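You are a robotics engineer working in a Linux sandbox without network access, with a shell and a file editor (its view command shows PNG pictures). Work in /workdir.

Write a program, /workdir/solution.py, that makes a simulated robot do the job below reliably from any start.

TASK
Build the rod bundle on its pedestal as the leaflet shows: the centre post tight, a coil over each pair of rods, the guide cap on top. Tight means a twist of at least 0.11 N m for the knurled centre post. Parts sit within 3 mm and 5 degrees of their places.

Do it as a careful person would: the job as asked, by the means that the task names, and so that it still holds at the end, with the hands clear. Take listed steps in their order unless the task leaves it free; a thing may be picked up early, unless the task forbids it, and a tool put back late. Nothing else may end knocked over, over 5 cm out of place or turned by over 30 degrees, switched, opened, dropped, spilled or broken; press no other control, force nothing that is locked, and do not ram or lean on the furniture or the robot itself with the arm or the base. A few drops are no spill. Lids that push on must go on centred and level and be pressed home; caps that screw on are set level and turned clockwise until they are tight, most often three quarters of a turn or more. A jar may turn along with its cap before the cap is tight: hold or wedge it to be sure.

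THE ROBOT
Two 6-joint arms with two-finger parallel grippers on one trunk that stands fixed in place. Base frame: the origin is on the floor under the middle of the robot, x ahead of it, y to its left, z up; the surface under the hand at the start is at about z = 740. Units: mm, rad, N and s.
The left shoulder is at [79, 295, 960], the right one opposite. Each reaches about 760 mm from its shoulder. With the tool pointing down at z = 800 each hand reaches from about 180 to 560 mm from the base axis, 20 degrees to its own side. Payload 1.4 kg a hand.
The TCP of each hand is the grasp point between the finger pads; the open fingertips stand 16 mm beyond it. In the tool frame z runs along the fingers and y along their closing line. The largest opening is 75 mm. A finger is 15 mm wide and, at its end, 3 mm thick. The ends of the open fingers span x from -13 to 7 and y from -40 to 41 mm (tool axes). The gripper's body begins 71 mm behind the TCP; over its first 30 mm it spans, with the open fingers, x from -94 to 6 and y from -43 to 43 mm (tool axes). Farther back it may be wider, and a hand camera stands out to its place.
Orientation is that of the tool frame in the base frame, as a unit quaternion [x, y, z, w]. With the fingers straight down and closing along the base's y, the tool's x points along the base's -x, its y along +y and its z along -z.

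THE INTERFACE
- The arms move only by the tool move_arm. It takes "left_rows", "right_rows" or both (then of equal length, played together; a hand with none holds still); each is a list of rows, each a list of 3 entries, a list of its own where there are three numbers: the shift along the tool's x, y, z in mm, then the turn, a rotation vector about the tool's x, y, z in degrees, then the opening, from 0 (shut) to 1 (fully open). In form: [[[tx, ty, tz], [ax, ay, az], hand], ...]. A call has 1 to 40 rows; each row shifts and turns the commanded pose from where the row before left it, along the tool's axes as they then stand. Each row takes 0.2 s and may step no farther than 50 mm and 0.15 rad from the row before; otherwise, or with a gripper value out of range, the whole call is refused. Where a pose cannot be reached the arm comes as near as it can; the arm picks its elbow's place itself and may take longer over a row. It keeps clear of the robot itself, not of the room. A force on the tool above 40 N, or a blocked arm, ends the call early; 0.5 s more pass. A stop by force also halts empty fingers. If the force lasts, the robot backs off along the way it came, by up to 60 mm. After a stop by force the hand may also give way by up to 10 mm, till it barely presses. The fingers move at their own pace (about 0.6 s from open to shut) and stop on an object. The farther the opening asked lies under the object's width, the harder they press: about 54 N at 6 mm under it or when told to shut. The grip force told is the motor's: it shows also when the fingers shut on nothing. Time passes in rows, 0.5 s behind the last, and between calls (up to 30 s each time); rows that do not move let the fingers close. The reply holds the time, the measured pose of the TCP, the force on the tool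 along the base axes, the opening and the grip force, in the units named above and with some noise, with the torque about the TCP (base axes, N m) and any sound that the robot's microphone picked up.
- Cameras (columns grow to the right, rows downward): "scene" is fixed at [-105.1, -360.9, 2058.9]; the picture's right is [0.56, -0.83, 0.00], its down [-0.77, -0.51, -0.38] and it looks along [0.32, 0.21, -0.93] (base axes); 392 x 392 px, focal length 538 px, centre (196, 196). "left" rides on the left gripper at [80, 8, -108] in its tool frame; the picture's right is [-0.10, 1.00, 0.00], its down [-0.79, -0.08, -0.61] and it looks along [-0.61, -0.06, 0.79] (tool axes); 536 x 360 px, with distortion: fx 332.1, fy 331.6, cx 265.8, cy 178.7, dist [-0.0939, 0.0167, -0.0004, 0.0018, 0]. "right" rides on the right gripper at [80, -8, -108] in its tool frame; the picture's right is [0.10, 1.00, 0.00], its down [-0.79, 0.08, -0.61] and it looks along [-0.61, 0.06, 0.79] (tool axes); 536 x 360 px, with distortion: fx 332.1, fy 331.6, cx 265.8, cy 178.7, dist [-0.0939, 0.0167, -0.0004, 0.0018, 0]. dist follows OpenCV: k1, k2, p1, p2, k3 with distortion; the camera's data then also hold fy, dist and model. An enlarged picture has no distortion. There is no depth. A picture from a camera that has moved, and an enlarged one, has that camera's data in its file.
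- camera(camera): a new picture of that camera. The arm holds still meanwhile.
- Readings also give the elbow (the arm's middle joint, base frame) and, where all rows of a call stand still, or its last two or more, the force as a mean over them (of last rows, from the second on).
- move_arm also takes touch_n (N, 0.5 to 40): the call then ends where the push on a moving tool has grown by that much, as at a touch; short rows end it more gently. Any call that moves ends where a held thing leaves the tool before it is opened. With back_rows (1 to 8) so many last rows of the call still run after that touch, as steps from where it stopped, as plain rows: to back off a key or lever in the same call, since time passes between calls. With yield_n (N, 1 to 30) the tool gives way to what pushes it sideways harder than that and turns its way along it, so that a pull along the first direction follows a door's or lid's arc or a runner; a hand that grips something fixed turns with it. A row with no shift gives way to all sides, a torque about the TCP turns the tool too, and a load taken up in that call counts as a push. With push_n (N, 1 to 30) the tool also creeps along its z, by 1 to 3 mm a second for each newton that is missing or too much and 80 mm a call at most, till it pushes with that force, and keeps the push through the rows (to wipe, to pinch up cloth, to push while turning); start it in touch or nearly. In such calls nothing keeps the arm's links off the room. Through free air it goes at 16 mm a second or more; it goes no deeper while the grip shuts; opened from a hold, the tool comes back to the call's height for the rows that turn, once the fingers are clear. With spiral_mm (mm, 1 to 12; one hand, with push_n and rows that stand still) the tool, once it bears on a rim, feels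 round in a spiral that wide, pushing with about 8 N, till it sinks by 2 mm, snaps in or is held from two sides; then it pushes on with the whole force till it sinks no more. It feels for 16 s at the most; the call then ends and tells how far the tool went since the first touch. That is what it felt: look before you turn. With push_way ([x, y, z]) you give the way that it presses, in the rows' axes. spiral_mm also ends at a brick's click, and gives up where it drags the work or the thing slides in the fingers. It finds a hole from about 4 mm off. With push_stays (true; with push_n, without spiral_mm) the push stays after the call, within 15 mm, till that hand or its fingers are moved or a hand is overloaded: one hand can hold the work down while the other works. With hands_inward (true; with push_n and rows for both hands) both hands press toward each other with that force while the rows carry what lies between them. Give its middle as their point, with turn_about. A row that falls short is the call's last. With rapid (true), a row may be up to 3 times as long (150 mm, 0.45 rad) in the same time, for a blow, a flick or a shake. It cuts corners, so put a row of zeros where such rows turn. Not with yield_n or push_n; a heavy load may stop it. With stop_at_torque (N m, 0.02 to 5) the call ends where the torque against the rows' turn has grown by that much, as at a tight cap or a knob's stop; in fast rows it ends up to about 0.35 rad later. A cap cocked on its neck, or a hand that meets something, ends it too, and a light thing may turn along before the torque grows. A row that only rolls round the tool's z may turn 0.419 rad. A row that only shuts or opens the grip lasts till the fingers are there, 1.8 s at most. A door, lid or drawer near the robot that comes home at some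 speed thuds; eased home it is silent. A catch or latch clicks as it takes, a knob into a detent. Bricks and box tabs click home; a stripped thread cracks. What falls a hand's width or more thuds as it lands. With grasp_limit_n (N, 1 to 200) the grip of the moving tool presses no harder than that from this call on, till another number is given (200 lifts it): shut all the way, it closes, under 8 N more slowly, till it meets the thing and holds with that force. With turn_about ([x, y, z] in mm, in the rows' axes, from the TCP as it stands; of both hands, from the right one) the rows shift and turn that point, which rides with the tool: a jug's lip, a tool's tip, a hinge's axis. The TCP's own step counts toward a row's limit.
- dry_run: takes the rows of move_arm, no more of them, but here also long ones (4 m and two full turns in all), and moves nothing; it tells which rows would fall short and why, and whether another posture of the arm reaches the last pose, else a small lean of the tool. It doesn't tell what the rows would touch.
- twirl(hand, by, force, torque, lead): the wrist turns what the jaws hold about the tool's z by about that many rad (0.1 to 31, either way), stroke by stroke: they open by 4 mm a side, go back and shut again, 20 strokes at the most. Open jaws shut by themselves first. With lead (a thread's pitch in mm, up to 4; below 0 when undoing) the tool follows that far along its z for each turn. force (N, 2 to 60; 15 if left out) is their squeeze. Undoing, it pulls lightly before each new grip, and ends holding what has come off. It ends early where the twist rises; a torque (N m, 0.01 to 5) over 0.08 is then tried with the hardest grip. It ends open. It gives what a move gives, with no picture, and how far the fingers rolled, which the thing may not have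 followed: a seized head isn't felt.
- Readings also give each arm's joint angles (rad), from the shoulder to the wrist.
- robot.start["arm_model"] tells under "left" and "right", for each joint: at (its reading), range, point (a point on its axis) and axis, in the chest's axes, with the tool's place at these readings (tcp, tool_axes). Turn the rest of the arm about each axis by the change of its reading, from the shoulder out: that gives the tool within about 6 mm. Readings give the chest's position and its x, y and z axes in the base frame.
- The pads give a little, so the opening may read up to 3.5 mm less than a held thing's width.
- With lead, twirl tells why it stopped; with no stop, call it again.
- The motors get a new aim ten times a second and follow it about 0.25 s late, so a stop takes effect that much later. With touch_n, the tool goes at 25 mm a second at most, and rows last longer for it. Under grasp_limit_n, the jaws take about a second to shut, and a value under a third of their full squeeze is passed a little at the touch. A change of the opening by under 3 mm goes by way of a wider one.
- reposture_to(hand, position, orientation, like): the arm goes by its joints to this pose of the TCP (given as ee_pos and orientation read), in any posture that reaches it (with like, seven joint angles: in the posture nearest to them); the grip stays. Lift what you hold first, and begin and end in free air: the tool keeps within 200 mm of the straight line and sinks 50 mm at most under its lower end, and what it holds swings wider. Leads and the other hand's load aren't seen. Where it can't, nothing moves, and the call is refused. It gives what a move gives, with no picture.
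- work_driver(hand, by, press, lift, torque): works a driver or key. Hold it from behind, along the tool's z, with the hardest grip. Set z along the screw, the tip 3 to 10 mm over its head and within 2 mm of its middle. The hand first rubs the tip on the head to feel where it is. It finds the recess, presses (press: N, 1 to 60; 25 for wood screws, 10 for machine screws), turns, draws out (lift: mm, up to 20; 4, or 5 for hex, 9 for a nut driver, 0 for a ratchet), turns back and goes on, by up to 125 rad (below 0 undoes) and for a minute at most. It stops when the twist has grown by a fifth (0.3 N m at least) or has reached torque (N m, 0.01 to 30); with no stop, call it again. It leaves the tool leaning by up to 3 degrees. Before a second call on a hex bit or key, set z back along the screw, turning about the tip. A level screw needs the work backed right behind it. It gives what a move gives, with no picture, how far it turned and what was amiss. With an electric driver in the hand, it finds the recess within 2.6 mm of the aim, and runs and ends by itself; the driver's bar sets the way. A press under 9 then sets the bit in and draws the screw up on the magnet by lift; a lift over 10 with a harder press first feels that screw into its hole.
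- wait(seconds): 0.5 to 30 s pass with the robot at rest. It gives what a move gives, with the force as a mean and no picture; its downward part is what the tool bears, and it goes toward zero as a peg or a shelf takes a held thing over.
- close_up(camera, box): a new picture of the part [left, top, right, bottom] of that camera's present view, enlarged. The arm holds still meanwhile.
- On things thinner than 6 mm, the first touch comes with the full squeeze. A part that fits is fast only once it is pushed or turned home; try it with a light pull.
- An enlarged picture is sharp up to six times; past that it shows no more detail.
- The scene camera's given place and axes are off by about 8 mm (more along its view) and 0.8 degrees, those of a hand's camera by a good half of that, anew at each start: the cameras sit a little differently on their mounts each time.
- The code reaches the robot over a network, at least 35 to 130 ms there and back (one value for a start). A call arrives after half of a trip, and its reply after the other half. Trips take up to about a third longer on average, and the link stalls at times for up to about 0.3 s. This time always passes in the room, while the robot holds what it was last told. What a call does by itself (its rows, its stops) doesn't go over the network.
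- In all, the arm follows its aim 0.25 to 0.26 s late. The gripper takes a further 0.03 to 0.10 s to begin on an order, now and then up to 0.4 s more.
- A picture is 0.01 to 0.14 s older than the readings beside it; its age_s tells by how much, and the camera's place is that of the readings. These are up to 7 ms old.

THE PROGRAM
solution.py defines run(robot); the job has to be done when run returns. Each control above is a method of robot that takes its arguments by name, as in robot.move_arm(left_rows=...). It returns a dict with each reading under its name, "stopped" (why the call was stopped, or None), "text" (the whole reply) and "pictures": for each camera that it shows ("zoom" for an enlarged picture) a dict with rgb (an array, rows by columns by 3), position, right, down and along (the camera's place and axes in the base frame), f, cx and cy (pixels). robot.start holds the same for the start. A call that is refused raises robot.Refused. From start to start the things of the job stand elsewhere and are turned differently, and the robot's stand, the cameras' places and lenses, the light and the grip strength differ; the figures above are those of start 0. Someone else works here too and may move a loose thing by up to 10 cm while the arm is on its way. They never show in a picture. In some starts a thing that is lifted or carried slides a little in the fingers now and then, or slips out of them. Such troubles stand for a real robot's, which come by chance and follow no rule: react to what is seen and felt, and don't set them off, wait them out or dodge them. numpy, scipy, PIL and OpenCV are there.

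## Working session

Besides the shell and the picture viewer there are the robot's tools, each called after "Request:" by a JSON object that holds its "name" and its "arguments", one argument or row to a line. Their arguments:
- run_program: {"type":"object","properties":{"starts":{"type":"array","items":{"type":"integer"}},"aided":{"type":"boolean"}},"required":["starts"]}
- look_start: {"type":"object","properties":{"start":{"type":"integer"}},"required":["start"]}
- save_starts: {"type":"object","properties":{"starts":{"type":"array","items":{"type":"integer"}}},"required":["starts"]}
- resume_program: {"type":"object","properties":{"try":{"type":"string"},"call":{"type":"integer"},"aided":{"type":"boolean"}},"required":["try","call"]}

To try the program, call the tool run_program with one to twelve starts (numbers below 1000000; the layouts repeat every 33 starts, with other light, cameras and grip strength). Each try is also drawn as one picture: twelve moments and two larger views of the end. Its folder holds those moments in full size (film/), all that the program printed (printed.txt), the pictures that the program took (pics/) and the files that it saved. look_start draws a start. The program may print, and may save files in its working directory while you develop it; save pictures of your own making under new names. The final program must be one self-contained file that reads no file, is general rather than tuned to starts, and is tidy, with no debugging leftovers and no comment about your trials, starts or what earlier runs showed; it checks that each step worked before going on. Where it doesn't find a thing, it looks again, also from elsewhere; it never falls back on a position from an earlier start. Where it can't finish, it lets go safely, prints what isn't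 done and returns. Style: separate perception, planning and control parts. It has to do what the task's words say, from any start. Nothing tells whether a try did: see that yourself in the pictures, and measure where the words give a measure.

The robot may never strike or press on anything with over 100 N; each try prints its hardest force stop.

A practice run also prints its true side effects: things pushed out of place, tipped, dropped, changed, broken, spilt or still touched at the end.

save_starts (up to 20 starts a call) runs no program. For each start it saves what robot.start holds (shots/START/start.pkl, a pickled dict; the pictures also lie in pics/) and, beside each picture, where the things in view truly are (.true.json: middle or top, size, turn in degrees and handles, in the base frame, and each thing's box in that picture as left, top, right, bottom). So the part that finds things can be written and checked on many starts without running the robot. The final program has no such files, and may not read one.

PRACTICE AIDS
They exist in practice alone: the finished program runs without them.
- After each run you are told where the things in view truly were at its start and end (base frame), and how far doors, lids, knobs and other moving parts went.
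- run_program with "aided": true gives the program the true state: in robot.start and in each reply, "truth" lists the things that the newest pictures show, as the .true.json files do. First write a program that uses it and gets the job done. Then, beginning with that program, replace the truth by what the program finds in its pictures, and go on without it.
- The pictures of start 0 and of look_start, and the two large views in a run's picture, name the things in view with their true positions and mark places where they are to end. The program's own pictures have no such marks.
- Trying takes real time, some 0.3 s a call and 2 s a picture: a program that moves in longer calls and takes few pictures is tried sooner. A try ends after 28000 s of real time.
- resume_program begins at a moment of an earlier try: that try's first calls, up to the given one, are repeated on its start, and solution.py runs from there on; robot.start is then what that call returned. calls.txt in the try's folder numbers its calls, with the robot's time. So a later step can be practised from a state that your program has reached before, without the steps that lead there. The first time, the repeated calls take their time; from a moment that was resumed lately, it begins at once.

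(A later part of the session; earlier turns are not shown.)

```bash
cd /workdir && cat src/g_control.py dev/hooks.py dev/m2.py dev/r2.py
```

```text
# =====================================================================================
# Control
# =====================================================================================
class Stopped(Setback):
    """The robot ended a move early."""


class Arm:
    """One arm with its hand and camera.  Poses are the true ones, as far as the calibration knows them."""

    FRICTION = np.array([0.15, 0.45, 0.2, 0.25, 0.2, 0.15]) * DEG  # how far each motor trails its command
    BACKLASH = np.array([0.15, 0.03, 0.0, 0.02, 0.06, 0.07]) * DEG  # how far each link trails its motor
    STIFFNESS = np.array([80, 80, 80, 10, 10, 10]) * 1000.0         # N mm per rad

    def __init__(self, robot, side):
        self.robot, self.side = robot, side
        self.kinematics = Kinematics(side)
        self.motors, self.slack, self.lead, self.brace = None, np.zeros(6), np.zeros(6), np.zeros(6)
        self.read(robot.start)
        self.wanted = self.joints
        self.lens = {key: robot.start["pictures"][side][key] for key in ("f", "cx", "cy")}
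        self.picture_size = np.array(robot.start["pictures"][side]["rgb"].shape[1::-1])
        self.given_mount = inverse(self.kinematics.ideal_tool(self.motors)) @ camera_pose(robot.start["pictures"][side])
        self.mount = self.given_mount
        self.gripper = Gripper(self.mount[:3, 3])
        self.opening = self.width
        self.palette = self.held = None
        self.gripped = 0.0  # the opening at which the held thing was taken
        self.bearing = 0.0  # the weight that hangs in the hand

    # ---- readings
    def read(self, reply):
        angles = np.delete(reply[self.side + "_joint angles"], 2)
        self.read_motors(pose(self.kinematics.ideal_tool(angles)[:3, :3], reply[self.side + "_ee_pos"]))
        self.width = reply[self.side + "_grip_width"]
        self.force = np.array(reply[self.side + "_wrist_force"])
        self.moment = np.array(reply[self.side + "_moment"])

    def read_motors(self, reading):
        motors = self.kinematics.ideal_joints(reading)
        if self.motors is not None:
            self.slack = np.clip(self.slack + self.motors - motors, -self.BACKLASH, self.BACKLASH)
        self.motors = motors

    @property
    def joints(self):
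        return self.motors + self.slack

    @property
    def tool(self):
        return self.kinematics.tool(self.joints)

    @property
    def load(self):
        """The held thing in the world's frame."""
        return replace(self.held, pose=self.tool @ self.held.pose)

    @property
    def holds(self):
        """Whether the fingers still have what they took."""
        return self.held is not None and self.width > 0.6 * self.gripped

    def raised(self, swing, yaw=0.0, pitch=15 * DEG, radius=260.0, height=290.0):
        """Joint angles for the hand high over the table; swing and yaw count toward the other arm."""
        kinematics = self.kinematics
        place = kinematics.base * (1, 1, 0) + (radius, 0, TABLE_Z + height)
        q = kinematics.ideal_joints(shift(place) @ hand_down(kinematics.sign * yaw, pitch))
        return q + np.eye(6)[0] * swing

    # ---- pictures
    def look(self, point=None, mm=None):
        """A picture of the whole view, or of so many mm around a point, with the hand masked out."""
        box = np.r_[0, 0, self.picture_size]
        if point is not None:
            local = apply(inverse(self.tool @ self.mount), point)
            flat = local[:2] / max(local[2], 1)
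            centre = flat * (1 - 0.08 * min(flat @ flat, 1)) * self.lens["f"] + (self.lens["cx"], self.lens["cy"])
            half = np.clip(mm * self.lens["f"] / max(local[2], 1) / self.picture_size[1], 1 / 6, 1) * self.picture_size / 2
            centre = np.clip(centre, half, self.picture_size - half)
            box = np.r_[centre - half, centre + half]
        picture = self.robot.close_up(camera=self.side, box=[int(round(b)) for b in box])["pictures"]["zoom"]
        self.read_motors(camera_pose(picture) @ inverse(self.given_mount))
        return self.reseat(View(picture, None), self.joints)

    def reseat(self, view, joints):
        """A view of this hand's camera, placed by the present calibration."""
        view, tool = copy(view), self.kinematics.tool(joints)
        view.camera, view.hidden = tool @ self.mount, 0 * view.hidden
        return view.without([apply(tool, piece) for piece in self.gripper.pieces(self.width)])

    # ---- moves
    def anchor(self):
        """Takes up what the arm is off its aim, so that the next move is reckoned from where it is."""
        self.wanted = self.joints

    def send(self, rows, may_stop=False, **options):
        for first in range(0, len(rows), 40):
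            try:
                reply = self.robot.move_arm(**{self.side + "_rows": rows[first:first + 40]}, **options)
            except self.robot.Refused as refusal:
                raise Setback(f"a move was refused: {refusal}")
            self.read(reply)
            if reply["stopped"] or "short by" in reply["text"]:
                self.wanted, self.lead = self.joints, np.zeros(6)
                if may_stop:
                    return reply
                raise Stopped(reply["stopped"] or "a pose was out of reach")
        return reply

    def sag(self, q):
        """How far the soft joints give under the weight in the hand."""
        if not self.bearing:
            return np.zeros(6)
        heights = apply(self.kinematics.ideal_tool(q + 1e-4 * np.eye(7, 6)), [self.held.middle])[:, 0, 2]
        return self.bearing * (heights[:6] - heights[6]) / 1e-4 / self.STIFFNESS

    def rows(self, path, rest=0, pace=1):
        """Rows for a path of joint angles.  Each joint is led by what friction, backlash and load hold it back."""
        commands = [self.wanted + self.lead + self.brace]
        for q in path:
            most = self.FRICTION + self.BACKLASH
            self.lead, self.wanted, self.brace = np.clip(self.lead + 2 * (q - self.wanted), -most, most), q, self.sag(q)
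            commands.extend(joint_line(self.kinematics, commands[-1], q + self.lead + self.brace, 48 * pace, 0.145 * pace))
        tools = self.kinematics.ideal_tool(np.array(commands + commands[-1:] * rest))
        return [[move[:3].tolist(), (move[3:] / DEG).tolist(), float(np.clip(self.opening / Gripper.FULL, 0, 1))]
                for move in untwist(inverse(tools[:-1]) @ tools[1:])]

    def follow(self, path, rest=0, **options):
        return self.send(self.rows(path, rest, 3 if options.get("rapid") else 1), **options)

    def travel(self, scene, goal):
        """Goes to joint angles by a free route."""
        self.anchor()
        path = [self.wanted]
        for leg in plan_route(scene, self, goal):
            for q in leg[::-1][::2][::-1]:
                path.extend(joint_line(self.kinematics, path[-1], q, 44 if self.held is None else 36, 0.14))
            path.append(path[-1])
        self.follow(path[1:])

    def straight(self, goal, step=10.0, **options):
        """Moves the tool in a straight line from where it was last sent."""
        return self.follow(tool_line(self.kinematics, self.kinematics.tool(self.wanted), goal, step), **options)

    def settle(self, goal, tolerance=1.0, point=(0, 0, 0), tries=4):
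        """Corrects until a point of the tool's frame is so near its place at the goal; gives what is left."""
        for attempt in range(tries + 1):
            miss = distance(apply(self.tool, point), apply(goal, point))
            if miss < tolerance or attempt == tries:
                return miss
            self.anchor()
            self.straight(goal, 4.0)

    def peck(self, aim, force=3.0):
        """Brings the held thing down from a little above a pose of the tool, and presses it down lightly."""
        start, above = self.kinematics.tool(self.wanted), rise(12.0) @ aim
        corners = [start, above, rise(-4.0) @ aim]
        if start[2, 3] < above[2, 3] - 3:
            corners.insert(1, rise(above[2, 3] - start[2, 3]) @ start)
        self.bearing = self.held.shape.weight
        rows = self.rows(np.vstack([tool_line(self.kinematics, a, b, 4.1 if b is corners[-1] else 8.1)
                                    for a, b in zip(corners, corners[1:])]))
        self.bearing -= force
        self.send(rows + self.rows([self.wanted]))

    def relax(self):
        """Stops pressing on, or bearing, what the hand touches."""
        self.bearing = 0.0
        self.follow([self.joints])

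    def set_opening(self, opening, **options):
        self.opening = float(opening)
        self.follow([], rest=1, **options)

# ---------------- development only
import pickle, time, traceback, sys, io, zlib, base64
np.set_printoptions(precision=2,suppress=True,linewidth=200)
class Tap:
    def __init__(s,robot): s.robot=robot; s.Refused=robot.Refused; s.start=robot.start; s.n=0; s.log=[]; s.truth={}; s.t=0; s.see(robot.start)
    def see(s,r):
        s.t=r.get('t',s.t)
        if 'truth' in r: s.last_truth=r['truth']
    def __getattr__(s,name):
        if name.startswith('_') or name in('last_truth',): raise AttributeError(name)
        def call(**kw):
            s.n+=1; t=time.time(); r=getattr(s.robot,name)(**kw); s.see(r); SPENT[name]=SPENT.get(name,0)+round(time.time()-t,2)
            r['real']=time.time()-t; s.log.append((name,kw,r))
            if r.get('stopped') or 'short' in r.get('text','') or (name!='close_up' and set(kw)-{'left_rows','right_rows'} and VERBOSE): print(f'   [{s.n}] {name}',{k:v for k,v in kw.items() if 'rows' not in k},'STOP:',r.get('stopped'),'|',' / '.join(l for l in r['text'].split('\n') if not l.startswith(('left_','right_','chest','t:')))[:400])
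            return r
        return call
VERBOSE=False; SPENT={}
NOTES=[]
class _P(pickle.Pickler):
    def persistent_id(s,o):
        if isinstance(o,Tap): return 'robot'
        for n in('PEDESTAL','RACK','LEAFLET','COLLAR','POST','ROD','COIL','CAP'):
            if o is globals()[n]: return n
        if isinstance(o,type) and globals().get(o.__name__) is o and o.__module__==Job.__module__: return o.__name__
    def reducer_override(s,o):
        if not isinstance(o,type) and type(o).__module__==Job.__module__ and hasattr(o,'__dict__') and not callable(o):
            d=o.__dict__
            if isinstance(o,View): d=dict(d,image=d['image'].astype(np.float16))
            return (object.__new__,(type(o),),d)
        return NotImplemented
def dumps(o):
    f=io.BytesIO(); _P(f).dump(o); return f.getvalue()
def loads(b,robot=None):
    class U(pickle.Unpickler):
        def persistent_load(s,p): return robot if p=='robot' else globals()[p]
    return U(io.BytesIO(b)).load()
def _fix(s,d):
    s.__dict__.update(d); s.image=s.image.astype(np.float32)
View.__setstate__=_fix
View.__copy__=lambda s:(lambda o:(o.__dict__.update(s.__dict__),o)[1])(object.__new__(View))
def save(name,o): open(name,'wb').write(dumps(o))
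def note(tag,*a):
    out=[]
    for x in a:
        if isinstance(x,View): NOTES.append((tag,ROBOT.n,x,next((y for y in a if isinstance(y,Thing)),None),[y for y in a if isinstance(y,tuple)]))
        elif isinstance(x,tuple): pass
        elif isinstance(x,Thing): out.append(f'{x.shape.name} {x.middle.round(1)} tilt {x.tilt/DEG:.1f} sc {x.score:.2f}/{x.found}')
        elif isinstance(x,Grasp):
            z=x.frame[:3,2]; out.append(f'{x.arm.side} cost {x.cost:.1f} w {x.width:.0f}/{x.opening:.0f} pitch {np.arctan2(np.hypot(z[0],z[1]),-z[2])/DEG*(1 if x.frame[2,0]<=0 else -1):.0f} h {apply(x.frame,PAD)[2]:.0f}')
        elif isinstance(x,np.ndarray) and x.shape==(6,): out.append(str(np.r_[x[:3],x[3:]/DEG].round(1)))
        elif isinstance(x,np.ndarray): out.append(str(x.round(1)))
        elif isinstance(x,float): out.append(f'{x:.2f}')
        else: out.append(str(x))
    print(f'[{ROBOT.n} {ROBOT.t:.0f}s] {tag}:',' '.join(out))
def finish(robot,t0):
    save('notes.pkl',NOTES); pickle.dump((robot.start,[(n,k,{a:b for a,b in r.items() if a!='pictures'}) for n,k,r in robot.log]),open('log.pkl','wb'))
    print('real',round(time.time()-t0),'sim',robot.t,'calls',robot.n,{k:round(v) for k,v in SPENT.items()})
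def begin(robot,resume=None):
    global ROBOT
    ROBOT=robot=Tap(robot)
    if resume:
        robot.n,job=loads(open(resume,'rb').read(),robot)
        return robot,job
    return robot,Job(robot)
def checkpoint(job): save(f'job_{ROBOT.n}.pkl',(ROBOT.n,job)); print('checkpoint',ROBOT.n)
def run(robot):
    t0=time.time(); robot,job=begin(robot)
    try:
        job.prepare(); checkpoint(job)
        for t in job.scene.things:
            if t.shape is not ROD: note('stock',t)
        job.mount_collar(); checkpoint(job)
        job.mount_post(); checkpoint(job)
        job.rods=job.rod_seats()
        for seat in job.rods: job.fit(seat); checkpoint(job)
        job.coils=job.coil_seats()
        for seat in job.coils: job.fit(seat); checkpoint(job)
        job.fit(job.cap_seat()); checkpoint(job)
    except Exception: traceback.print_exc(file=sys.stdout)
    finish(robot,t0)
def run(robot):
    t0=time.time(); robot,job=begin(robot,'/workdir/runs/019_start29/job_188.pkl')
    try:
        for seat in job.rods[2:]: job.fit(seat); checkpoint(job)
        job.coils=job.coil_seats()
        for seat in job.coils: job.fit(seat); checkpoint(job)
        job.fit(job.cap_seat()); checkpoint(job)
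    except Exception: traceback.print_exc(file=sys.stdout)
    finish(robot,t0)
```

```bash
cd /workdir && cat src/h_job.py
```

```text
# =====================================================================================
# The job
# =====================================================================================
class Unfinished(Exception):
    """A step failed for good."""


class Job:
    TIGHT = 0.25  # N m; well over the twist asked, as the reading includes the wrist's friction
    PECKS = 9
    PARK = {"left": -0.25, "right": -0.5}  # swing of each arm at rest
    COUNTS = {RACK: 1, COLLAR: 1, POST: 1, CAP: 1, COIL: 4}
    # Swing, yaw and pitch in degrees, radius and height of the poses from which a hand surveys its side.
    SURVEY = ((0, 50, 10, 300, 290), (30, 25, 20, 340, 260), (30, -75, 10, 260, 260), (0, -100, 0, 340, 260),
              (0, -50, 10, 260, 260))

    def __init__(self, robot):
        self.arms = [Arm(robot, "left"), Arm(robot, "right")]
        self.scene = Scene()
        self.pedestal = None
        self.last_place = np.array([400.0, 0.0, TABLE_Z])

    def park(self, arm):
        goal = arm.raised(self.PARK[arm.side])
        if abs(arm.joints - goal).max() > 0.1:
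            arm.travel(self.scene, goal)

    def take_over(self, arm):
        """Clears the way for one arm."""
        for other in self.arms:
            if other is not arm:
                self.park(other)

    # ---- getting to know the table
    def sweep(self, arm):
        """Wide pictures from high up, each with its joint angles."""
        self.take_over(arm)
        shots = []
        for swing, yaw, pitch, radius, height in self.SURVEY:
            arm.travel(self.scene, arm.raised(swing * DEG, yaw * DEG, pitch * DEG, radius, height))
            shots.append((arm.look(), arm.joints))
        return shots

    def find_fingers(self, arm, shots):
        """Corrects the place of the camera on the hand by where it sees the fingers."""
        steady = copy(shots[0][0])
        steady.image = np.mean([view.image for view, _ in shots], axis=0)
        steady.camera, steady.hidden = arm.mount, 0 * steady.hidden
        fingers = find_fingertips(steady, arm.width)
        if fingers.score < 0.6:
            return False
        arm.mount = inverse(fingers.pose) @ arm.mount
        return True

    def sight_pedestal(self, arm, view, joints, place, floors):
        seen = recognise(view, arm.palette.masks(view)["cream"], PEDESTAL, place, PEDESTAL.postures, floors, 2)
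        if seen is None or seen.score < 0.7 or len(visible_edges(view, PEDESTAL, seen.pose)) < 110:
            return []
        return [Sighting(arm.kinematics, joints, replace(seen, pose=arm.mount @ inverse(view.camera) @ seen.pose))]

    def wide_views(self, shots):
        views = [(arm, arm.reseat(view, joints)) for arm in shots for view, joints in shots[arm]]
        return [(view, arm.palette.masks(view)) for arm, view in views]

    def take_stock(self, shots):
        """Lists the things that the wide pictures of both arms show."""
        views = self.wide_views(shots)
        self.scene.bounds, self.scene.spots = table_bounds(views), bare_spots(views)
        self.scene.things = [self.pedestal, find_leaflet(views)]
        update_stock(self.scene, views, self.COUNTS)
        for rack in self.scene.loose(RACK):
            self.scene.things += racked_rods(rack)

    def prepare(self):
        shots, sightings = {}, []
        for arm in self.arms:
            arm.set_opening(Gripper.FULL)
            shots[arm] = self.sweep(arm)
            arm.palette = Palette([view for view, _ in shots[arm]])
            self.find_fingers(arm, shots[arm])
            for view, joints in shots[arm]:
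                view = arm.reseat(view, joints)
                for place in blob_places(view, arm.palette.masks(view)["cream"], PEDESTAL):
                    sightings += self.sight_pedestal(arm, view, joints, place, TABLE_Z + np.arange(-45, 46, 15))
        self.pedestal = calibrate(sightings)
        self.take_stock(shots)
        for arm in self.arms[::-1]:
            self.take_over(arm)
            centre = self.pedestal.pose[:3, 3]
            options, _ = viewpoints(self.scene, arm, centre, (230, 280, 330), gap=38)
            for q in spread_out(options, 7):
                arm.travel(self.scene, q)
                view = arm.look(centre, 230)
                sightings += self.sight_pedestal(arm, view, arm.joints, centre, TABLE_Z + np.arange(-15, 16, 15))
            self.pedestal = calibrate(sightings)
        self.take_stock(shots)

    def search(self, shape, near):
        """Looks over the table anew, until all loose parts of a kind are known."""
        for arm in sorted(self.arms, key=lambda arm: distance(arm.kinematics.base, near)):
            counts = {kind: count - len(self.scene.fitted(kind)) for kind, count in self.COUNTS.items()}
            update_stock(self.scene, self.wide_views({arm: self.sweep(arm)}), counts, upset=True)
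            if len(self.scene.loose(shape)) >= counts[shape]:
                return

    # ---- close looks
    def among(self, view, target=None):
        """A view with all that may hide a thing in it."""
        loads = [arm.load for arm in self.arms if arm.held is not None and arm.held is not target]
        return view.among([thing for thing in self.scene.things + loads if thing is not target])

    def see(self, view, thing, mm=1.5, degrees=1.0):
        """A known thing as a view shows it."""
        seen = refit(self.among(view, thing), thing, mm, degrees)
        note("see", self.among(view, thing), seen, (replace(thing),), untwist(inverse(thing.pose) @ seen.pose))
        return seen

    def aligned(self, view):
        """A view with its camera put right by the pedestal and the collar, as far as it shows them."""
        view = copy(view)
        for base in [self.pedestal] + self.scene.fitted(COLLAR):
            seen = self.see(view, base, 1.5, 0.4)
            if seen.score > 0.6 and seen.found > 40:
                view.camera = base.pose @ inverse(seen.pose) @ view.camera
        return view

    def inspect(self, arm, part, unlike):
        """Finds out from close by how a part lies."""
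        racks = [rack for rack in self.scene.loose(RACK) if part.shape is ROD and rack.distance(part.pose[:3, 3]) < 0]
        subject = racks[0] if racks else part
        shape = subject.shape
        arm.travel(self.scene, side_view(self.scene, arm, subject.middle, [unlike]))
        view = self.scene.unhidden(arm.look(subject.middle, 60 + shape.size), subject)
        mask, floors = arm.palette.masks(view)[shape.colour], (TABLE_Z + (8 if racks else 4),)
        seen = refit_nearby(view, subject, 1.5, 1.5)
        note("inspect", view, seen, (replace(subject),))
        for postures in (shape.postures, shape.upsets) if shape is not ROD else ():
            if seen.score < 0.8 and len(postures):
                seen = max(seen, recognise(view, mask, shape, subject.middle, postures, floors) or seen,
                           key=lambda fit: fit.score)
                note("inspect", view, seen)
        if seen.score < 0.5:
            self.scene.things.remove(subject)
            raise Setback(f"the {shape.name} isn't where it was")
        subject.pose, subject.cov, subject.score, subject.inspected = seen.pose, seen.cov, seen.score, True
        for rod in self.scene.loose(ROD) if racks else ():
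            racked = min(racked_rods(subject), key=lambda other: distance(other.middle, rod.middle))
            rod.pose, rod.cov, rod.inspected = racked.pose, racked.cov, True

    def check_hold(self, arm, view):
        """Measures how the part sits in the hand."""
        if not arm.holds:
            raise Setback(f"the {arm.held.shape.name} slipped out of the fingers")
        before = arm.held
        arm.held = fit_held(self.among(view, arm.held), arm.tool, arm.held)
        note("held", self.among(view, arm.held), arm.load, (arm.tool, before), untwist(shift(-PAD) @ arm.held.pose @ inverse(before.pose) @ shift(PAD)))

    def confirm(self, view, seat):
        """Whether an aligned view shows a part in its seat; its pose is brought up to date."""
        part = seat.part
        seen = fit_edges(self.among(view, part), Thing(part.shape, seat.pose, spread(seat.pose, *part.shape.play, seat.pose)))
        note("confirm", self.among(view, part), seen, untwist(inverse(seat.pose) @ seen.pose))
        off = distance(seen.middle, apply(seat.pose, part.shape.middle)), np.linalg.norm(untwist(inverse(seat.pose) @ seen.pose)[3:])
        if seen.score < 0.6 or seen.found < 20 or off[0] > 3.5 or off[1] > 5 * DEG:
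            return False
        part.pose, part.cov = seen.pose, spread(seen.pose, 0.3, 0.3)
        return True

    def review(self, arm, seats, slant=0.7):
        """Looks from several sides until each part is seen in its seat; gives the seats where it isn't."""
        middle, ways = np.mean([seat.part.middle for seat in seats], axis=0), []
        while seats and len(ways) < 3:
            arm.travel(self.scene, side_view(self.scene, arm, middle, ways, slant))
            view = self.aligned(arm.look(middle, 170))
            ways.append(middle - view.eye)
            seats = [seat for seat in seats if not self.confirm(view, seat)]
        return seats

    # ---- taking a part
    def choose(self, seat):
        """The loose part that is best taken for a seat, seen from close by, and the way to take it."""
        shape, target = seat.shape, seat.pose[:3, 3]
        if len(self.scene.loose(shape)) + len(self.scene.fitted(shape)) < self.COUNTS.get(shape, len(HOLES)):
            self.search(shape, self.last_place)
        parts = sorted(self.scene.loose(shape), key=lambda part: distance(part.middle, target * (0, 1, 1)))
        if not parts:
            raise Setback(f"no {shape.name} is to be seen")
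        grasp, part = plan_fetch(self.scene, self.arms, parts[:2 if shape is ROD else 4], seat)
        self.last_place = part.middle
        if not part.inspected:
            self.take_over(grasp.arm)
            eye = (rise(LIFT) @ part.pose @ grasp.frame @ grasp.arm.mount)[:3, 3]
            self.inspect(grasp.arm, part, part.middle - eye)
            grasp, part = plan_fetch(self.scene, self.arms, [part], seat)
        return grasp, part

    def take(self, grasp, part):
        arm, shape = grasp.arm, part.shape
        self.take_over(arm)
        note("grasp", grasp, part)
        arm.opening = grasp.opening
        arm.travel(self.scene, arm.kinematics.joints(rise(LIFT) @ part.pose @ grasp.frame))
        view = self.among(arm.look(part.middle, 30 + shape.size), part)
        seen = refit_nearby(view, part, 1.5, 1.0)
        note("above", view, seen, (replace(part),), untwist(inverse(part.pose) @ seen.pose))
        if seen.score < 0.5:
            self.scene.things.remove(part)
            raise Setback(f"the {shape.name} isn't where it was")
        part.pose, part.cov, part.inspected = seen.pose, seen.cov, False
        goal = part.pose @ grasp.frame
        arm.anchor()
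        arm.straight(rise(20.0) @ goal)
        arm.straight(goal, 6.0)
        miss = arm.settle(goal, 2.0, PAD, 2)
        arm.set_opening(0, grasp_limit_n=200)
        note("closed", miss, arm.width, untwist(inverse(goal) @ arm.tool))
        if abs(arm.width + 1 - grasp.width) > 3:
            arm.set_opening(grasp.opening)
            raise Setback(f"the fingers missed the {shape.name}")
        self.scene.things.remove(part)
        arm.held, arm.gripped = pinched(shape, inverse(arm.tool) @ part.pose, grasp.frame), arm.width
        arm.relax()
        arm.bearing = shape.weight
        arm.straight(rise(LIFT) @ arm.tool)

    # ---- fitting a part
    def line_up(self, arm, seat):
        """Looks at the held part and its seat.  Gives the seat as it is seen, and how far its mouth lies aside."""
        mouth = apply(seat.pose, seat.shape.foot + UP * seat.entry)
        points = np.vstack([*arm.load.pieces(), circle(40, mouth, 12), circle(40, mouth - 30 * UP, 12)])
        view = arm.look((points.min(0) + points.max(0)) / 2, 0.75 * distance(points.min(0), points.max(0)))
        self.check_hold(arm, view)
        base = seat.base and self.see(view, seat.base, 1.5, 0.5)
        seen = replace(seat, base=base) if base and base.score > 0.5 and base.found > 25 else seat
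        leans = []
        for rod in seat.rods:
            upright = seen.pose @ inverse(seat.pose) @ shift(rod.pose[:3, 3])
            fit = fit_edges(self.among(view, rod), Thing(ROD, upright, spread(upright, 0.7, (1.5, 1.5, 0.1))))
            note("tip", self.among(view, rod), fit, fit.top - apply(upright, UP * ROD.LENGTH))
            if fit.score > 0.5 and fit.found > 12:
                leans.append(fit.top - apply(upright, UP * ROD.LENGTH))
        return seen, np.mean(leans or [np.zeros(3)], axis=0) * (1, 1, 0)

    def enter(self, arm, seat):
        """Pecks with the held part until it sinks into its seat; a look at each miss corrects the aim.

        Gives the seat as it was last seen and the pose of the tool for it, or nothing."""
        before = arm.load
        seen, aside = self.line_up(arm, seat)
        aim = shift(aside) @ rise(seat.entry) @ seen.pose @ inverse(arm.held.pose)
        inside, lowest = max(seat.entry - 5, seat.entry / 2, 3), aim[2, 3] - 10
        arm.anchor()
        for peck in range(self.PECKS):
            if distance(arm.load.middle, before.middle) > 5 or angle_between(arm.load.pose[:3, 2], before.pose[:3, 2]) > 4 * DEG:
                break
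            arm.peck(aim)
            note("peck", arm.load.pose[:3, 3] - (rise(seat.entry) @ seen.pose)[:3, 3], arm.force)
            if inside < seen.height(arm.load) < inside + 2.5:
                arm.straight(rise(-9.0) @ aim)
                note("more", arm.load.pose[:3, 3] - (rise(seat.entry) @ seen.pose)[:3, 3], arm.force)
            if seen.height(arm.load) < inside:
                return seen, shift(-aside) @ rise(-seat.entry) @ aim
            before = arm.load
            seen, aside = self.line_up(arm, seat)
            mouth, foot = apply(seen.pose, seat.shape.foot + UP * seat.entry) + aside, apply(arm.load.pose, seat.shape.foot)
            if foot[2] > mouth[2] + 2.5:
                aim = rise(max(-4.0, lowest - aim[2, 3])) @ aim
            elif seat.shape is ROD:
                sight = foot - (arm.tool @ arm.mount)[:3, 3]
                foot = foot + sight * (mouth[2] - foot[2]) / sight[2]
            stray = 1.1 * np.sqrt(max(peck - 1, 0)) * turn("z", 2.4 * peck)[:3, 0]
            yaw = untwist(inverse(arm.load.pose) @ seen.pose)[5]
            note("miss", foot - mouth, yaw / DEG)
            aim = shift((mouth - foot) * (1, 1, 0) + stray) @ turned_about(aim, turn("z", yaw), foot)
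        return None, None

    def sink(self, arm, seat, goal, drop):
        """Lowers a part that has entered its seat, down to where it is let go; tells whether it got there."""
        arm.bearing = seat.shape.weight if drop else arm.bearing
        start = max(seat.entry - 8, drop)
        for level in np.linspace(start, drop, int(np.ceil((start - drop) / 35)) + 1)[1:]:
            arm.straight(rise(level) @ goal, 7.0)
            note("sink", arm.load.pose[:3, 3] - seat.pose[:3, 3], level, arm.force)
            if seat.height(arm.load) > level + 9:
                return False
        return True

    def place(self, arm, seat):
        """Puts the held part into a seat and lets it go."""
        for attempt in range(3):
            held, drop, cost = plan_seating(self.scene, arm, seat)
            if not np.isfinite(cost):
                raise Setback(f"the {seat.shape.name} can't be fitted as it is held")
            arm.held = held
            note("place", seat.shape.name, seat.pose[:3, 3], drop, cost)
            arm.travel(self.scene, arm.kinematics.joints(rise(seat.entry + HOVER) @ seat.pose @ inverse(held.pose)))
            seen, goal = self.enter(arm, seat)
            if seen and self.sink(arm, seen, goal, drop):
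                break
            arm.bearing = seat.shape.weight
            arm.straight(rise(max(seat.entry + HOVER - seat.height(arm.load), 0.0)) @ arm.kinematics.tool(arm.wanted))
        else:
            raise Setback(f"the {seat.shape.name} doesn't go in")
        arm.relax()
        arm.held = None
        arm.set_opening(arm.width + 1 + RELEASE)
        arm.anchor()
        seat.part = Thing(seat.shape, seat.pose, spread(seat.pose, 1.0, 1.0), inspected=True)
        self.scene.things.append(seat.part)
        arm.straight(rise(seat.clear_height(drop) - drop) @ arm.tool)

    def deliver(self, seat):
        """Brings a part to a seat, if need be by way of a resting place."""
        for _ in range(4):
            if not any(arm.held for arm in self.arms):
                self.take(*self.choose(seat))
            arm = next(arm for arm in self.arms if arm.held)
            hold = [Grasp(0.0, arm, inverse(arm.held.pose), arm.width, arm.width)]
            onward = that_seat(self.scene, all_grasps(self.arms, seat.shape), seat)
            _, goal = plan_delivery(self.scene, hold, onward, seat)
            self.place(arm, goal)
            if goal is seat:
                seat.part.fitted = True
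                return arm
        raise Setback(f"the {seat.shape.name} can't be brought to its place")

    def verify(self, arm, seat):
        """Makes sure that a part that was just let go sits in its seat."""
        if not self.confirm(self.aligned(arm.look(seat.part.middle, 190)), seat) and self.review(arm, [seat]):
            self.scene.things.remove(seat.part)
            self.last_place, seat.part = seat.part.middle, None
            raise Setback(f"the {seat.shape.name} isn't in its place")

    def fit(self, seat):
        self.verify(self.deliver(seat), seat)
        return seat.part

    # ---- tightening the post
    def tighten(self, arm, post):
        """Turns the post by small steps with the hardest grip; tells whether the twist rose to TIGHT."""
        arm.set_opening(0, grasp_limit_n=200)
        arm.relax()
        twists = [0.0]
        while len(twists) < 14 and np.mean(twists[-2:]) < self.TIGHT:
            turned = turned_about(arm.kinematics.tool(arm.wanted), turn("z", -3 * DEG), post.middle)
            arm.follow([arm.kinematics.joints(turned)], rest=2, may_stop=True)
            twists.append(arm.moment[2])
        note("tighten", np.array(twists) * 100)
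        arm.relax()
        arm.set_opening(POST.LOOSE)
        return np.mean(twists[-2:]) >= self.TIGHT

    def screw_down(self, seat):
        post = seat.part
        arm, tools = plan_stroke(self.scene, self.arms, post)
        note("stroke", arm.side, len(tools))
        self.take_over(arm)
        arm.opening = POST.LOOSE
        arm.travel(self.scene, arm.kinematics.joints(rise(LIFT) @ tools[0]))
        arm.anchor()
        arm.straight(tools[0])
        turns, tight, stroke = 0.0, False, tools
        while turns < 7 and not tight:
            arm.settle(stroke[0], 2.0, PAD, 2)
            arm.set_opening(0, grasp_limit_n=20)
            if abs(arm.width + 1 - POST.grips[0].width) > 3:
                arm.set_opening(POST.LOOSE)
                raise Setback("the fingers missed the post")
            reply = arm.follow(arm.kinematics.joints(rise(-3.0) @ stroke[2::2]), rest=2, rapid=True, stop_at_torque=0.08,
                               may_stop=True)
            reached = int(np.argmin(angle_between(tools[:, :3, 1], arm.tool[:3, 1])))
            turns += max(reached, 10) * STROKE_STEP / 360
            note("turn", turns, reply["stopped"] is not None, arm.width, arm.moment * 100)
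            stroke = rise(-min(turns * POST.LEAD, POST.THREAD)) @ tools
            arm.relax()
            arm.set_opening(POST.LOOSE)
            arm.anchor()
            arm.follow(arm.kinematics.joints(stroke[:reached + 1:2][::-1]), rapid=True)
            if reply["stopped"] or turns > POST.THREAD / POST.LEAD + 0.3:
                arm.settle(stroke[0], 1.5, PAD, 2)
                tight = self.tighten(arm, post)
        arm.anchor()
        arm.straight(rise(LIFT) @ arm.tool)
        if not tight:
            raise Setback("the post doesn't get tight")
        return arm

    # ---- the whole job
    def mount_collar(self):
        self.collar_seat = Seat(COLLAR, self.pedestal, rise(PEDESTAL.SOCKET_HEIGHT + COLLAR.DISC), COLLAR.FOOT)
        self.collar = self.fit(self.collar_seat)

    def mount_post(self):
        seat = Seat(POST, self.collar, rise(COLLAR.HUB + POST.THREAD), COLLAR.STUD - COLLAR.HUB - POST.THREAD)
        self.fit(seat)
        arm = self.screw_down(seat)
        seat.place = rise(COLLAR.HUB)
        seat.part.pose = seat.pose
        self.collar.fitted = False
        self.confirm(self.aligned(arm.look(self.collar.middle, 190)), self.collar_seat)
        self.collar.fitted = True
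        self.verify(arm, seat)

    def rod_seats(self):
        base = min((arm.kinematics.base for arm in self.arms), key=lambda base: distance(base, self.scene.loose(RACK)[0].middle))
        seats = [Seat(ROD, self.collar, shift(hole - UP * COLLAR.DEPTH), COLLAR.DEPTH, (0, 8)) for hole in HOLES]
        return sorted(seats, key=lambda seat: -distance(seat.pose[:3, 3], base))

    def coil_seats(self):
        seats = [Seat(COIL, self.collar, Q @ shift((PAIR_RADIUS, 0, COIL.HALF)), ROD.LENGTH - COLLAR.DEPTH, range(0, 81, 8))
                 for Q in QUARTERS]
        for seat in seats:
            seat.rods = sorted(self.scene.fitted(ROD), key=lambda rod: distance(rod.middle, seat.pose[:3, 3]))[:2]
        return sorted(seats, key=lambda seat: seat.pose[:3, 3] @ (-1, 0.3, 0))

    def cap_seat(self):
        top = COLLAR.HUB + POST.LENGTH
        return Seat(CAP, self.collar, rise(top + CAP.DISC), ROD.LENGTH - COLLAR.DEPTH - top, rods=self.scene.fitted(ROD))
```

```bash
cd /workdir && rm -rf src_old3 && cp -r src src_old3 && cat dev/sub.py dev/h1.py dev/show.py dev/lib.py && ls runs dev && cat dev/world.py dev/p3.py
```

```text
def sub(p,*pairs):
    s=open(p).read()
    for a,b in pairs:
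        assert s.count(a)==1,(p,a,s.count(a))
        s=s.replace(a,b)
    open(p,'w').write(s)
def between(p,a,b,new):
    s=open(p).read(); i=s.index(a); j=s.index(b,i) if b else len(s)
    open(p,'w').write(s[:i]+new+s[j:])
exec(open('/workdir/dev/lib.py').read())
N=loads(open('runs/021_start29/notes.pkl','rb').read())
n,job=loads(open('runs/019_start29/job_188.pkl','rb').read())
arm=job.arms[0]
v197=[x for x in N if x[1]==197][0][2]; x199=[x for x in N if x[1]==199][0]
tool=v197.camera@inverse(arm.mount); true=inverse(x199[2].camera@inverse(arm.mount))@x199[3].pose
held=Thing(ROD,true,spread(true,(1.5,.5,1),(1,2.5,2.5),shift(PAD)))
f=fit_edges(v197,Thing(ROD,tool@true,held.cov)); print(f.score,f.found)
h=fit_held(v197,tool,held); print(h.score,h.found,untwist(shift(-PAD)@h.pose@inverse(true)@shift(PAD))*[1,1,1,57,57,57])
sheet([draw(v197,f),draw(v197,replace(h,pose=tool@h.pose))],2)
exec(open('/workdir/dev/lib.py').read())
N=loads(open(sys.argv[1]+'/notes.pkl','rb').read())
if len(sys.argv)>2:
    lo,hi=map(int,sys.argv[2].split('-')); N=[n for n in N if lo<=n[1]<=hi]
if len(sys.argv)>3: N=[n for n in N if n[0] in sys.argv[3].split(',')]
sheet([label(draw(v,th,1.),f'{n} {tag} {th.score if th else 0:.2f}') for tag,n,v,th,*_ in N[:12]],3)
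import glob,pickle,sys,time,os,json
for _f in sorted(glob.glob('/workdir/src/*.py')): exec(compile(open(_f).read(),_f,'exec'))
np.set_printoptions(precision=2,suppress=True,linewidth=220)
def draw(v,th,sc=1.5,gam=.7,im=None):
    if im is None:
        im=cv2.resize((255*(np.clip(v.image,0,255)/255.)**gam).astype('uint8'),None,fx=sc,fy=sc,interpolation=cv2.INTER_CUBIC)
        cs,_=cv2.findContours(cv2.resize(v.hidden,None,fx=sc,fy=sc,interpolation=cv2.INTER_NEAREST),cv2.RETR_LIST,cv2.CHAIN_APPROX_NONE); cv2.drawContours(im,cs,-1,(90,90,255),1)
    if th is None: return im
    E=visible_edges(v,th.shape,th.pose)
    if len(E)==0: return im
    q,n,w=match_edges(v,th.pose,E,3); p=v.project(apply(th.pose,E[:,:3])); e=((q-p)*n).sum(1)
    for p,e,w in zip(p,e,w): cv2.circle(im,tuple(int(x) for x in (p+.5)*sc),1,(0,255,0) if abs(e)<1.2 and w>.3 else (255,0,0),-1)
    return im
def label(im,t,at=(4,14)): cv2.putText(im,t,at,cv2.FONT_HERSHEY_SIMPLEX,.45,(255,255,0),1); return im
def sheet(ims,cols,out='v/a.png'):
    h=max(i.shape[0] for i in ims);w=max(i.shape[1] for i in ims); W=np.zeros((h*((len(ims)+cols-1)//cols),w*cols,3),'uint8')
    for j,i in enumerate(ims): W[j//cols*h:j//cols*h+i.shape[0],j%cols*w:j%cols*w+i.shape[1]]=i
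    cv2.imwrite(out,W[:,:,::-1])
def learn(make,p,data,rounds=4,fixed=(),sig=1.):
    """make(p,D)->shape; data: dicts v,th(prior). shared dimensions"""
    names=list(p)
    for rnd in range(rounds):
        H=np.diag([1e9 if n in fixed else sig**-2 for n in names]);b=np.zeros(len(p))
        for D in data:
            v=D['v']; M=make(p,D); th=fit_edges(v,Thing(M,D['th'].pose,D['cov'])); D['th']=th; T=th.pose; c=apply(inverse(T),v.eye)
            E0=M.edges(c); Ev=visible_edges(v,M,T)
            if len(Ev)<12: continue
            vis=(abs(E0[:,None,:3]-Ev[None,:,:3]).sum(2)<1e-9).any(1)
            q,n,w=match_edges(v,T,E0[vis],5 if rnd<rounds-2 else 3)
            res=lambda T,E:((q-v.project(apply(T,E[vis][:,:3])))*n).sum(1)
            e=res(T,E0); Es=[make({**p,k:p[k]+1e-4},D).edges(c) for k in names]
            if any(len(E)!=len(E0) for E in Es): continue
            Jp=np.array([(res(T,E)-e)/1e-4 for E in Es]).T; Jt=np.array([(res(T@twist(1e-5*x),E0)-e)/1e-5 for x in np.eye(6)]).T
            W=np.sqrt(w/(1+(e/(3 if rnd<rounds-2 else 1.2))**2)**2); Jp*=W[:,None];Jt*=W[:,None];e=e*W
            K=np.linalg.solve(Jt.T@Jt+np.linalg.inv(D['cov']),Jt.T@Jp); H+=Jp.T@Jp-Jp.T@Jt@K; b-=Jp.T@e-K.T@(Jt.T@e)
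        p={k:p[k]+x for k,x in zip(names,np.linalg.solve(H,b))}
    print({k:round(float(x),2) for k,x in p.items()},'score',np.mean([D['th'].score for D in data]).round(3)); return p
def sub(cls):
    def make(p,D=None):
        s=cls.__new__(cls); s.__dict__.update(p); s.__init__(); return s
    return make
def reading_pose(r,side): return pose(Rotation.from_quat(r[side+'_orientation']).as_matrix(),r[side+'_ee_pos'])
exec(open('/workdir/dev/hooks.py').read())
dev:
a1.py
a2.py
base.py
c1.py
c2.py
c3.py
c4.py
cal.pkl
cal2.pkl
e2.py
e3.py
e4.py
e5.py
e6.py
fit.py
g1.py
g2.py
g3.py
g4.py
g5.py
h1.py
hooks.py
k0.py
k1.py
k2.py
k3.py
k4.py
kin.py
lib.py
m1.py
m2.py
m3.py
m4.py
p1.py
p2.py
p3.py
r1.py
r2.py
s1.py
show.py
sub.py
t1.py
t10.py
t2.py
t3.py
t4.py
t5.py
t6.py
t7.py
t8.py
t9.py
world.py

runs:
002_start1
004_start1
005_start1
006_start0
006_start12
006_start4
007_start17
008_start12
009_start12
009_start3
010_start17
010_start29
011_start29
012_start29
013_start29
014_start29
015_start29
016_start29
017_start29
018_start29
019_start29
020_start29
021_start29
022_start29
exec(open('/workdir/dev/lib.py').read())
class R: n=0;t=0
ROBOT=R()
def truth_of(n):
    out=[]
    for f in sorted(glob.glob(f'/workdir/shots/{n}/pics/*.true.json')):
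        for t in json.load(open(f))['things']:
            if not any(o['name']==t['name'] and o['centre']==t['centre'] for o in out): out.append(t)
    return out
def world(n):
    class Fake: start=pickle.load(open(f'/workdir/shots/{n}/start.pkl','rb'))
    job=Job(Fake); sc=job.scene; T=truth_of(n)
    get=lambda s:[t for t in T if s in t['name']]
    rods=get('tipped rod'); mid=np.mean([r['centre'] for r in rods],0)
    ped=get('pedestal'); P=np.array(ped[0]['centre'][:2]) if ped else np.array(get('rod board')[0]['centre'][:2])+(0,-215)
    job.pedestal=Thing(PEDESTAL,shift((*P,772)),fitted=True)
    sc.things=[job.pedestal,Thing(LEAFLET,shift((P[0]+155,P[1],740)),fitted=True),Thing(RACK,shift((mid[0],mid[1],766))@turn('z',(rods[0]['yaw']+90)*DEG))]
    for name,shape in(('tipped rod',ROD),('collar',COLLAR),('post',POST),('coil',COIL),('cap',CAP)):
        for t in get(name):
            R_=turn('z',(t['yaw']+(90 if shape is COIL and 0 else 0))*DEG)@turn('y',t['tilt']*DEG)
            sc.things.append(Thing(shape,shift(t['centre'])@R_@shift(-shape.middle)))
    sc.bounds=np.array([(170,-750),(1000,640)])
    return job
exec(open('/workdir/dev/world.py').read())
def desc(g):
    z=g.frame[:3,2]; return f'{g.arm.side[0]}p{np.arctan2(np.hypot(z[0],z[1]),-z[2])/DEG*(1 if g.frame[2,0]<=0 else -1):.0f}h{apply(g.frame,PAD)[2]:.0f}'
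for n in map(int,sys.argv[1:]) if sys.argv[1:] else range(33):
    job=world(n); sc=job.scene
    C=Thing(COLLAR,job.pedestal.pose@rise(34.),fitted=True); sc.things=[t for t in sc.things if t.shape not in(COLLAR,POST)]+[C,Thing(POST,C.pose@rise(20.),fitted=True)]
    job.collar=C; line=f'{n} {job.pedestal.pose[:2,3]}:'; T0=time.time()
    for seat in job.rod_seats():
        parts=sorted(sc.loose(ROD),key=lambda p:distance(p.middle,seat.pose[:3,3]*(0,1,1)))[:2]
        try: g,part=plan_fetch(sc,job.arms,parts,seat)
        except Setback as e: line+=' NONE'; sc.things.remove(parts[0]); sc.things.append(Thing(ROD,seat.pose,fitted=True)); continue
        sc.things.remove(part); g.arm.held=Thing(ROD,inverse(g.frame)); g.arm.width=g.width; a,d,c=plan_seating(sc,g.arm,seat); g.arm.held=None
        s=apply(inverse(rise(seat.entry)@seat.pose@a@g.frame@g.arm.mount),seat.pose[:3,3]+UP*20); s2=apply(inverse(rise(seat.entry+HOVER)@seat.pose@a@g.frame@g.arm.mount),seat.pose[:3,3]+UP*20)
        line+=f' {desc(g)}'+(f'd{d}' if d else '')+f'={g.cost:.0f}/{c:.0f}({-s[1]/s[2]:.2f},{-s2[1]/s2[2]:.2f})'
        sc.things.append(Thing(ROD,seat.pose,fitted=True))
    print(line,f'{time.time()-T0:.0f}s',flush=True)
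```

```bash
cd /workdir && tail -60 runs/022_start29/printed.txt; ls runs/022_start29
```

```text
[274 468s] miss: [8.7 0.7 7.8] -1.46
[275 469s] place: rod [374.9  17.5 786.1] 8 4.56
[277 470s] held: rod [375.4  16.3 884.4] tilt 2.9 sc 0.86/65 [ 4.1  0.8  2.3  0.  -2.8  0.5]
[277 470s] see: collar [384.9 -10.5 805.1] tilt 0.5 sc 0.90/78 [ 0.7  0.6 -0.4 -0.   0.3 -0.1]
[278 472s] peck: [-1.3  0.5 -8. ] [ 0.6 -1.3  3.9]
[279 473s] sink: [-1.2  0.5 10.2] 8.00 [ 1.9 -2.6  5.3]
[283 477s] see: pedestal [384.5  -9.8 755.7] tilt 0.1 sc 1.00/47 [ 0.4  1.2 -0.3 -0.1  0.   0.2]
[283 477s] see: collar [384.3 -11.3 805.2] tilt 0.5 sc 0.94/83 [ 0.  -0.2 -0.3  0.2  0.3 -0.3]
[283 477s] confirm: rod [373.9  17.7 846.1] tilt 0.9 sc 0.73/51 [-0.1  0.1 -0.  -0.2 -1.1  0. ]
checkpoint 283
[283 477s] grasp: left cost 5.2 w 7/31 pitch 20 h 100 rod [435.6 261.2 809.4] tilt 0.0 sc 0.00/0
[285 482s] above: rod [434.4 260.3 809.3] tilt 0.8 sc 0.81/59 [-0.4 -0.8 -0.1  0.2 -0.8  0. ]
[290 487s] closed: 1.22 6.50 [-0.7  1.2 -1.2 -0.1 -0.4 -0.2]
[292 490s] place: rod [356.   -0.8 786.1] 8 4.15
[294 498s] held: rod [358.9  -1.5 890.3] tilt 1.7 sc 0.84/63 [-0.5 -0.2  0.2  0.7 -1.  -1.6]
[294 498s] see: collar [383.7 -11.8 804.7] tilt 0.3 sc 0.92/45 [-0.5 -0.8 -0.8  0.1 -0.2 -0.2]
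[295 500s] peck: [-1.9 -0.9 -9. ] [-1.9  1.7  0.8]
[296 501s] sink: [-1.4 -1.3 10.9] 8.00 [-0.1  0.3  1.1]
[300 505s] see: pedestal [383.4 -11.3 756.9] tilt 0.1 sc 0.97/38 [-0.7 -0.4  0.9 -0.1  0.1 -0.1]
[300 505s] see: collar [383.5 -12.  805.5] tilt 0.2 sc 0.98/55 [-0.7 -0.9 -0.  -0.  -0.   0.1]
[300 505s] confirm: rod [356.   -0.1 846.1] tilt 0.6 sc 0.82/59 [ 0.1  0.  -0.  -0.8 -0.2  0. ]
checkpoint 300
[302 510s] inspect: coil [484.7 335.4 755.9] tilt 2.0 sc 0.72/58
[302 510s] inspect: coil [483.8 338.4 759.6] tilt 3.7 sc 0.75/61
[302 510s] inspect: coil [483.8 338.4 759.6] tilt 3.7 sc 0.75/61
[302 510s] grasp: left cost 12.5 w 39/63 pitch 20 h 7 coil [483.8 338.4 759.6] tilt 3.7 sc 0.75/104
[304 514s] above: coil [482.8 337.1 757.2] tilt 4.0 sc 0.73/81 [ 0.8  1.4 -2.4 -1.9  1.3  0.1]
[308 519s] closed: 0.61 38.60 [ 0.9  0.2  0.8 -0.4  0.   0. ]
[310 521s] place: coil [412.6 -11.6 823. ] 56 11.81
[312 528s] held: coil [417.  -13.6 945.5] tilt 0.4 sc 0.71/63 [-1.7 -0.   2.6  0.3  0.2  0.5]
[312 528s] see: collar [384.2 -11.1 805.5] tilt 0.2 sc 0.00/0 [0. 0. 0. 0. 0. 0.]
[312 528s] tip: rod [412.2 -20.1 845.9] tilt 0.7 sc 0.83/43 [-0.4  2.  -0. ]
[312 528s] tip: rod [412.7  -0.6 845.9] tilt 0.7 sc 0.86/49 [-0.5  1.7 -0. ]
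[313 532s] peck: [-2.9  4.3 -6. ] [ 1.7 -1.5  1.1]
[314 533s] sink: [-0.1  2.4 75.5] 74.00 [-2.7  1.9 -0.4]
[315 534s] sink: [ 2.1  1.1 60.5] 56.00 [-3.6  4.4  0.2]
[319 538s] see: pedestal [384.1 -10.9 756. ] tilt 0.0 sc 0.00/0 [0. 0. 0. 0. 0. 0.]
[319 538s] see: collar [384.2 -11.1 805.5] tilt 0.2 sc 0.00/0 [0. 0. 0. 0. 0. 0.]
[319 538s] confirm: coil [413.1 -10.3 823. ] tilt 0.2 sc 0.57/16 [ 0.5  1.4  0.  -0.1  0.1  1.6]
[321 542s] see: pedestal [384.8 -10.3 755.7] tilt 0.4 sc 1.00/85 [ 0.7  0.5 -0.3  0.4 -0.1  0. ]
[321 542s] see: collar [383.9 -11.1 804.9] tilt 0.5 sc 0.89/140 [-0.3 -0.  -0.6 -0.6 -0.3 -0. ]
[321 542s] confirm: coil [411.4 -10.3 822.8] tilt 0.4 sc 0.80/73 [-1.2  1.3 -0.2  0.  -0.5  0.4]
checkpoint 321
[323 550s] inspect: coil [628.9 342.  754. ] tilt 2.5 sc 0.85/95
[323 550s] grasp: left cost 13.9 w 20/44 pitch 30 h 7 coil [628.9 342.  754. ] tilt 2.5 sc 0.85/97
[325 553s] above: coil [628.9 342.  754. ] tilt 2.5 sc 0.00/0 [0. 0. 0. 0. 0. 0.]
Traceback (most recent call last):
  File "solution.py", line 2070, in run
    for seat in job.coils: job.fit(seat); checkpoint(job)
                           ~~~~~~~^^^^^^
  File "solution.py", line 1915, in fit
    self.verify(self.deliver(seat), seat)
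                ~~~~~~~~~~~~^^^^^^
  File "solution.py", line 1896, in deliver
    self.take(*self.choose(seat))
    ~~~~~~~~~^^^^^^^^^^^^^^^^^^^^
  File "solution.py", line 1788, in take
    raise Setback(f"the {shape.name} isn't where it was")
<run_path>.Setback: the coil isn't where it was
real 383 sim 552.6 calls 325 {'move_arm': 316, 'close_up': 32}
calls.txt
film
film.png
job_205.pkl
job_224.pkl
job_240.pkl
job_257.pkl
job_283.pkl
job_300.pkl
job_321.pkl
log.pkl
notes.pkl
pics
printed.txt
solution.py
```

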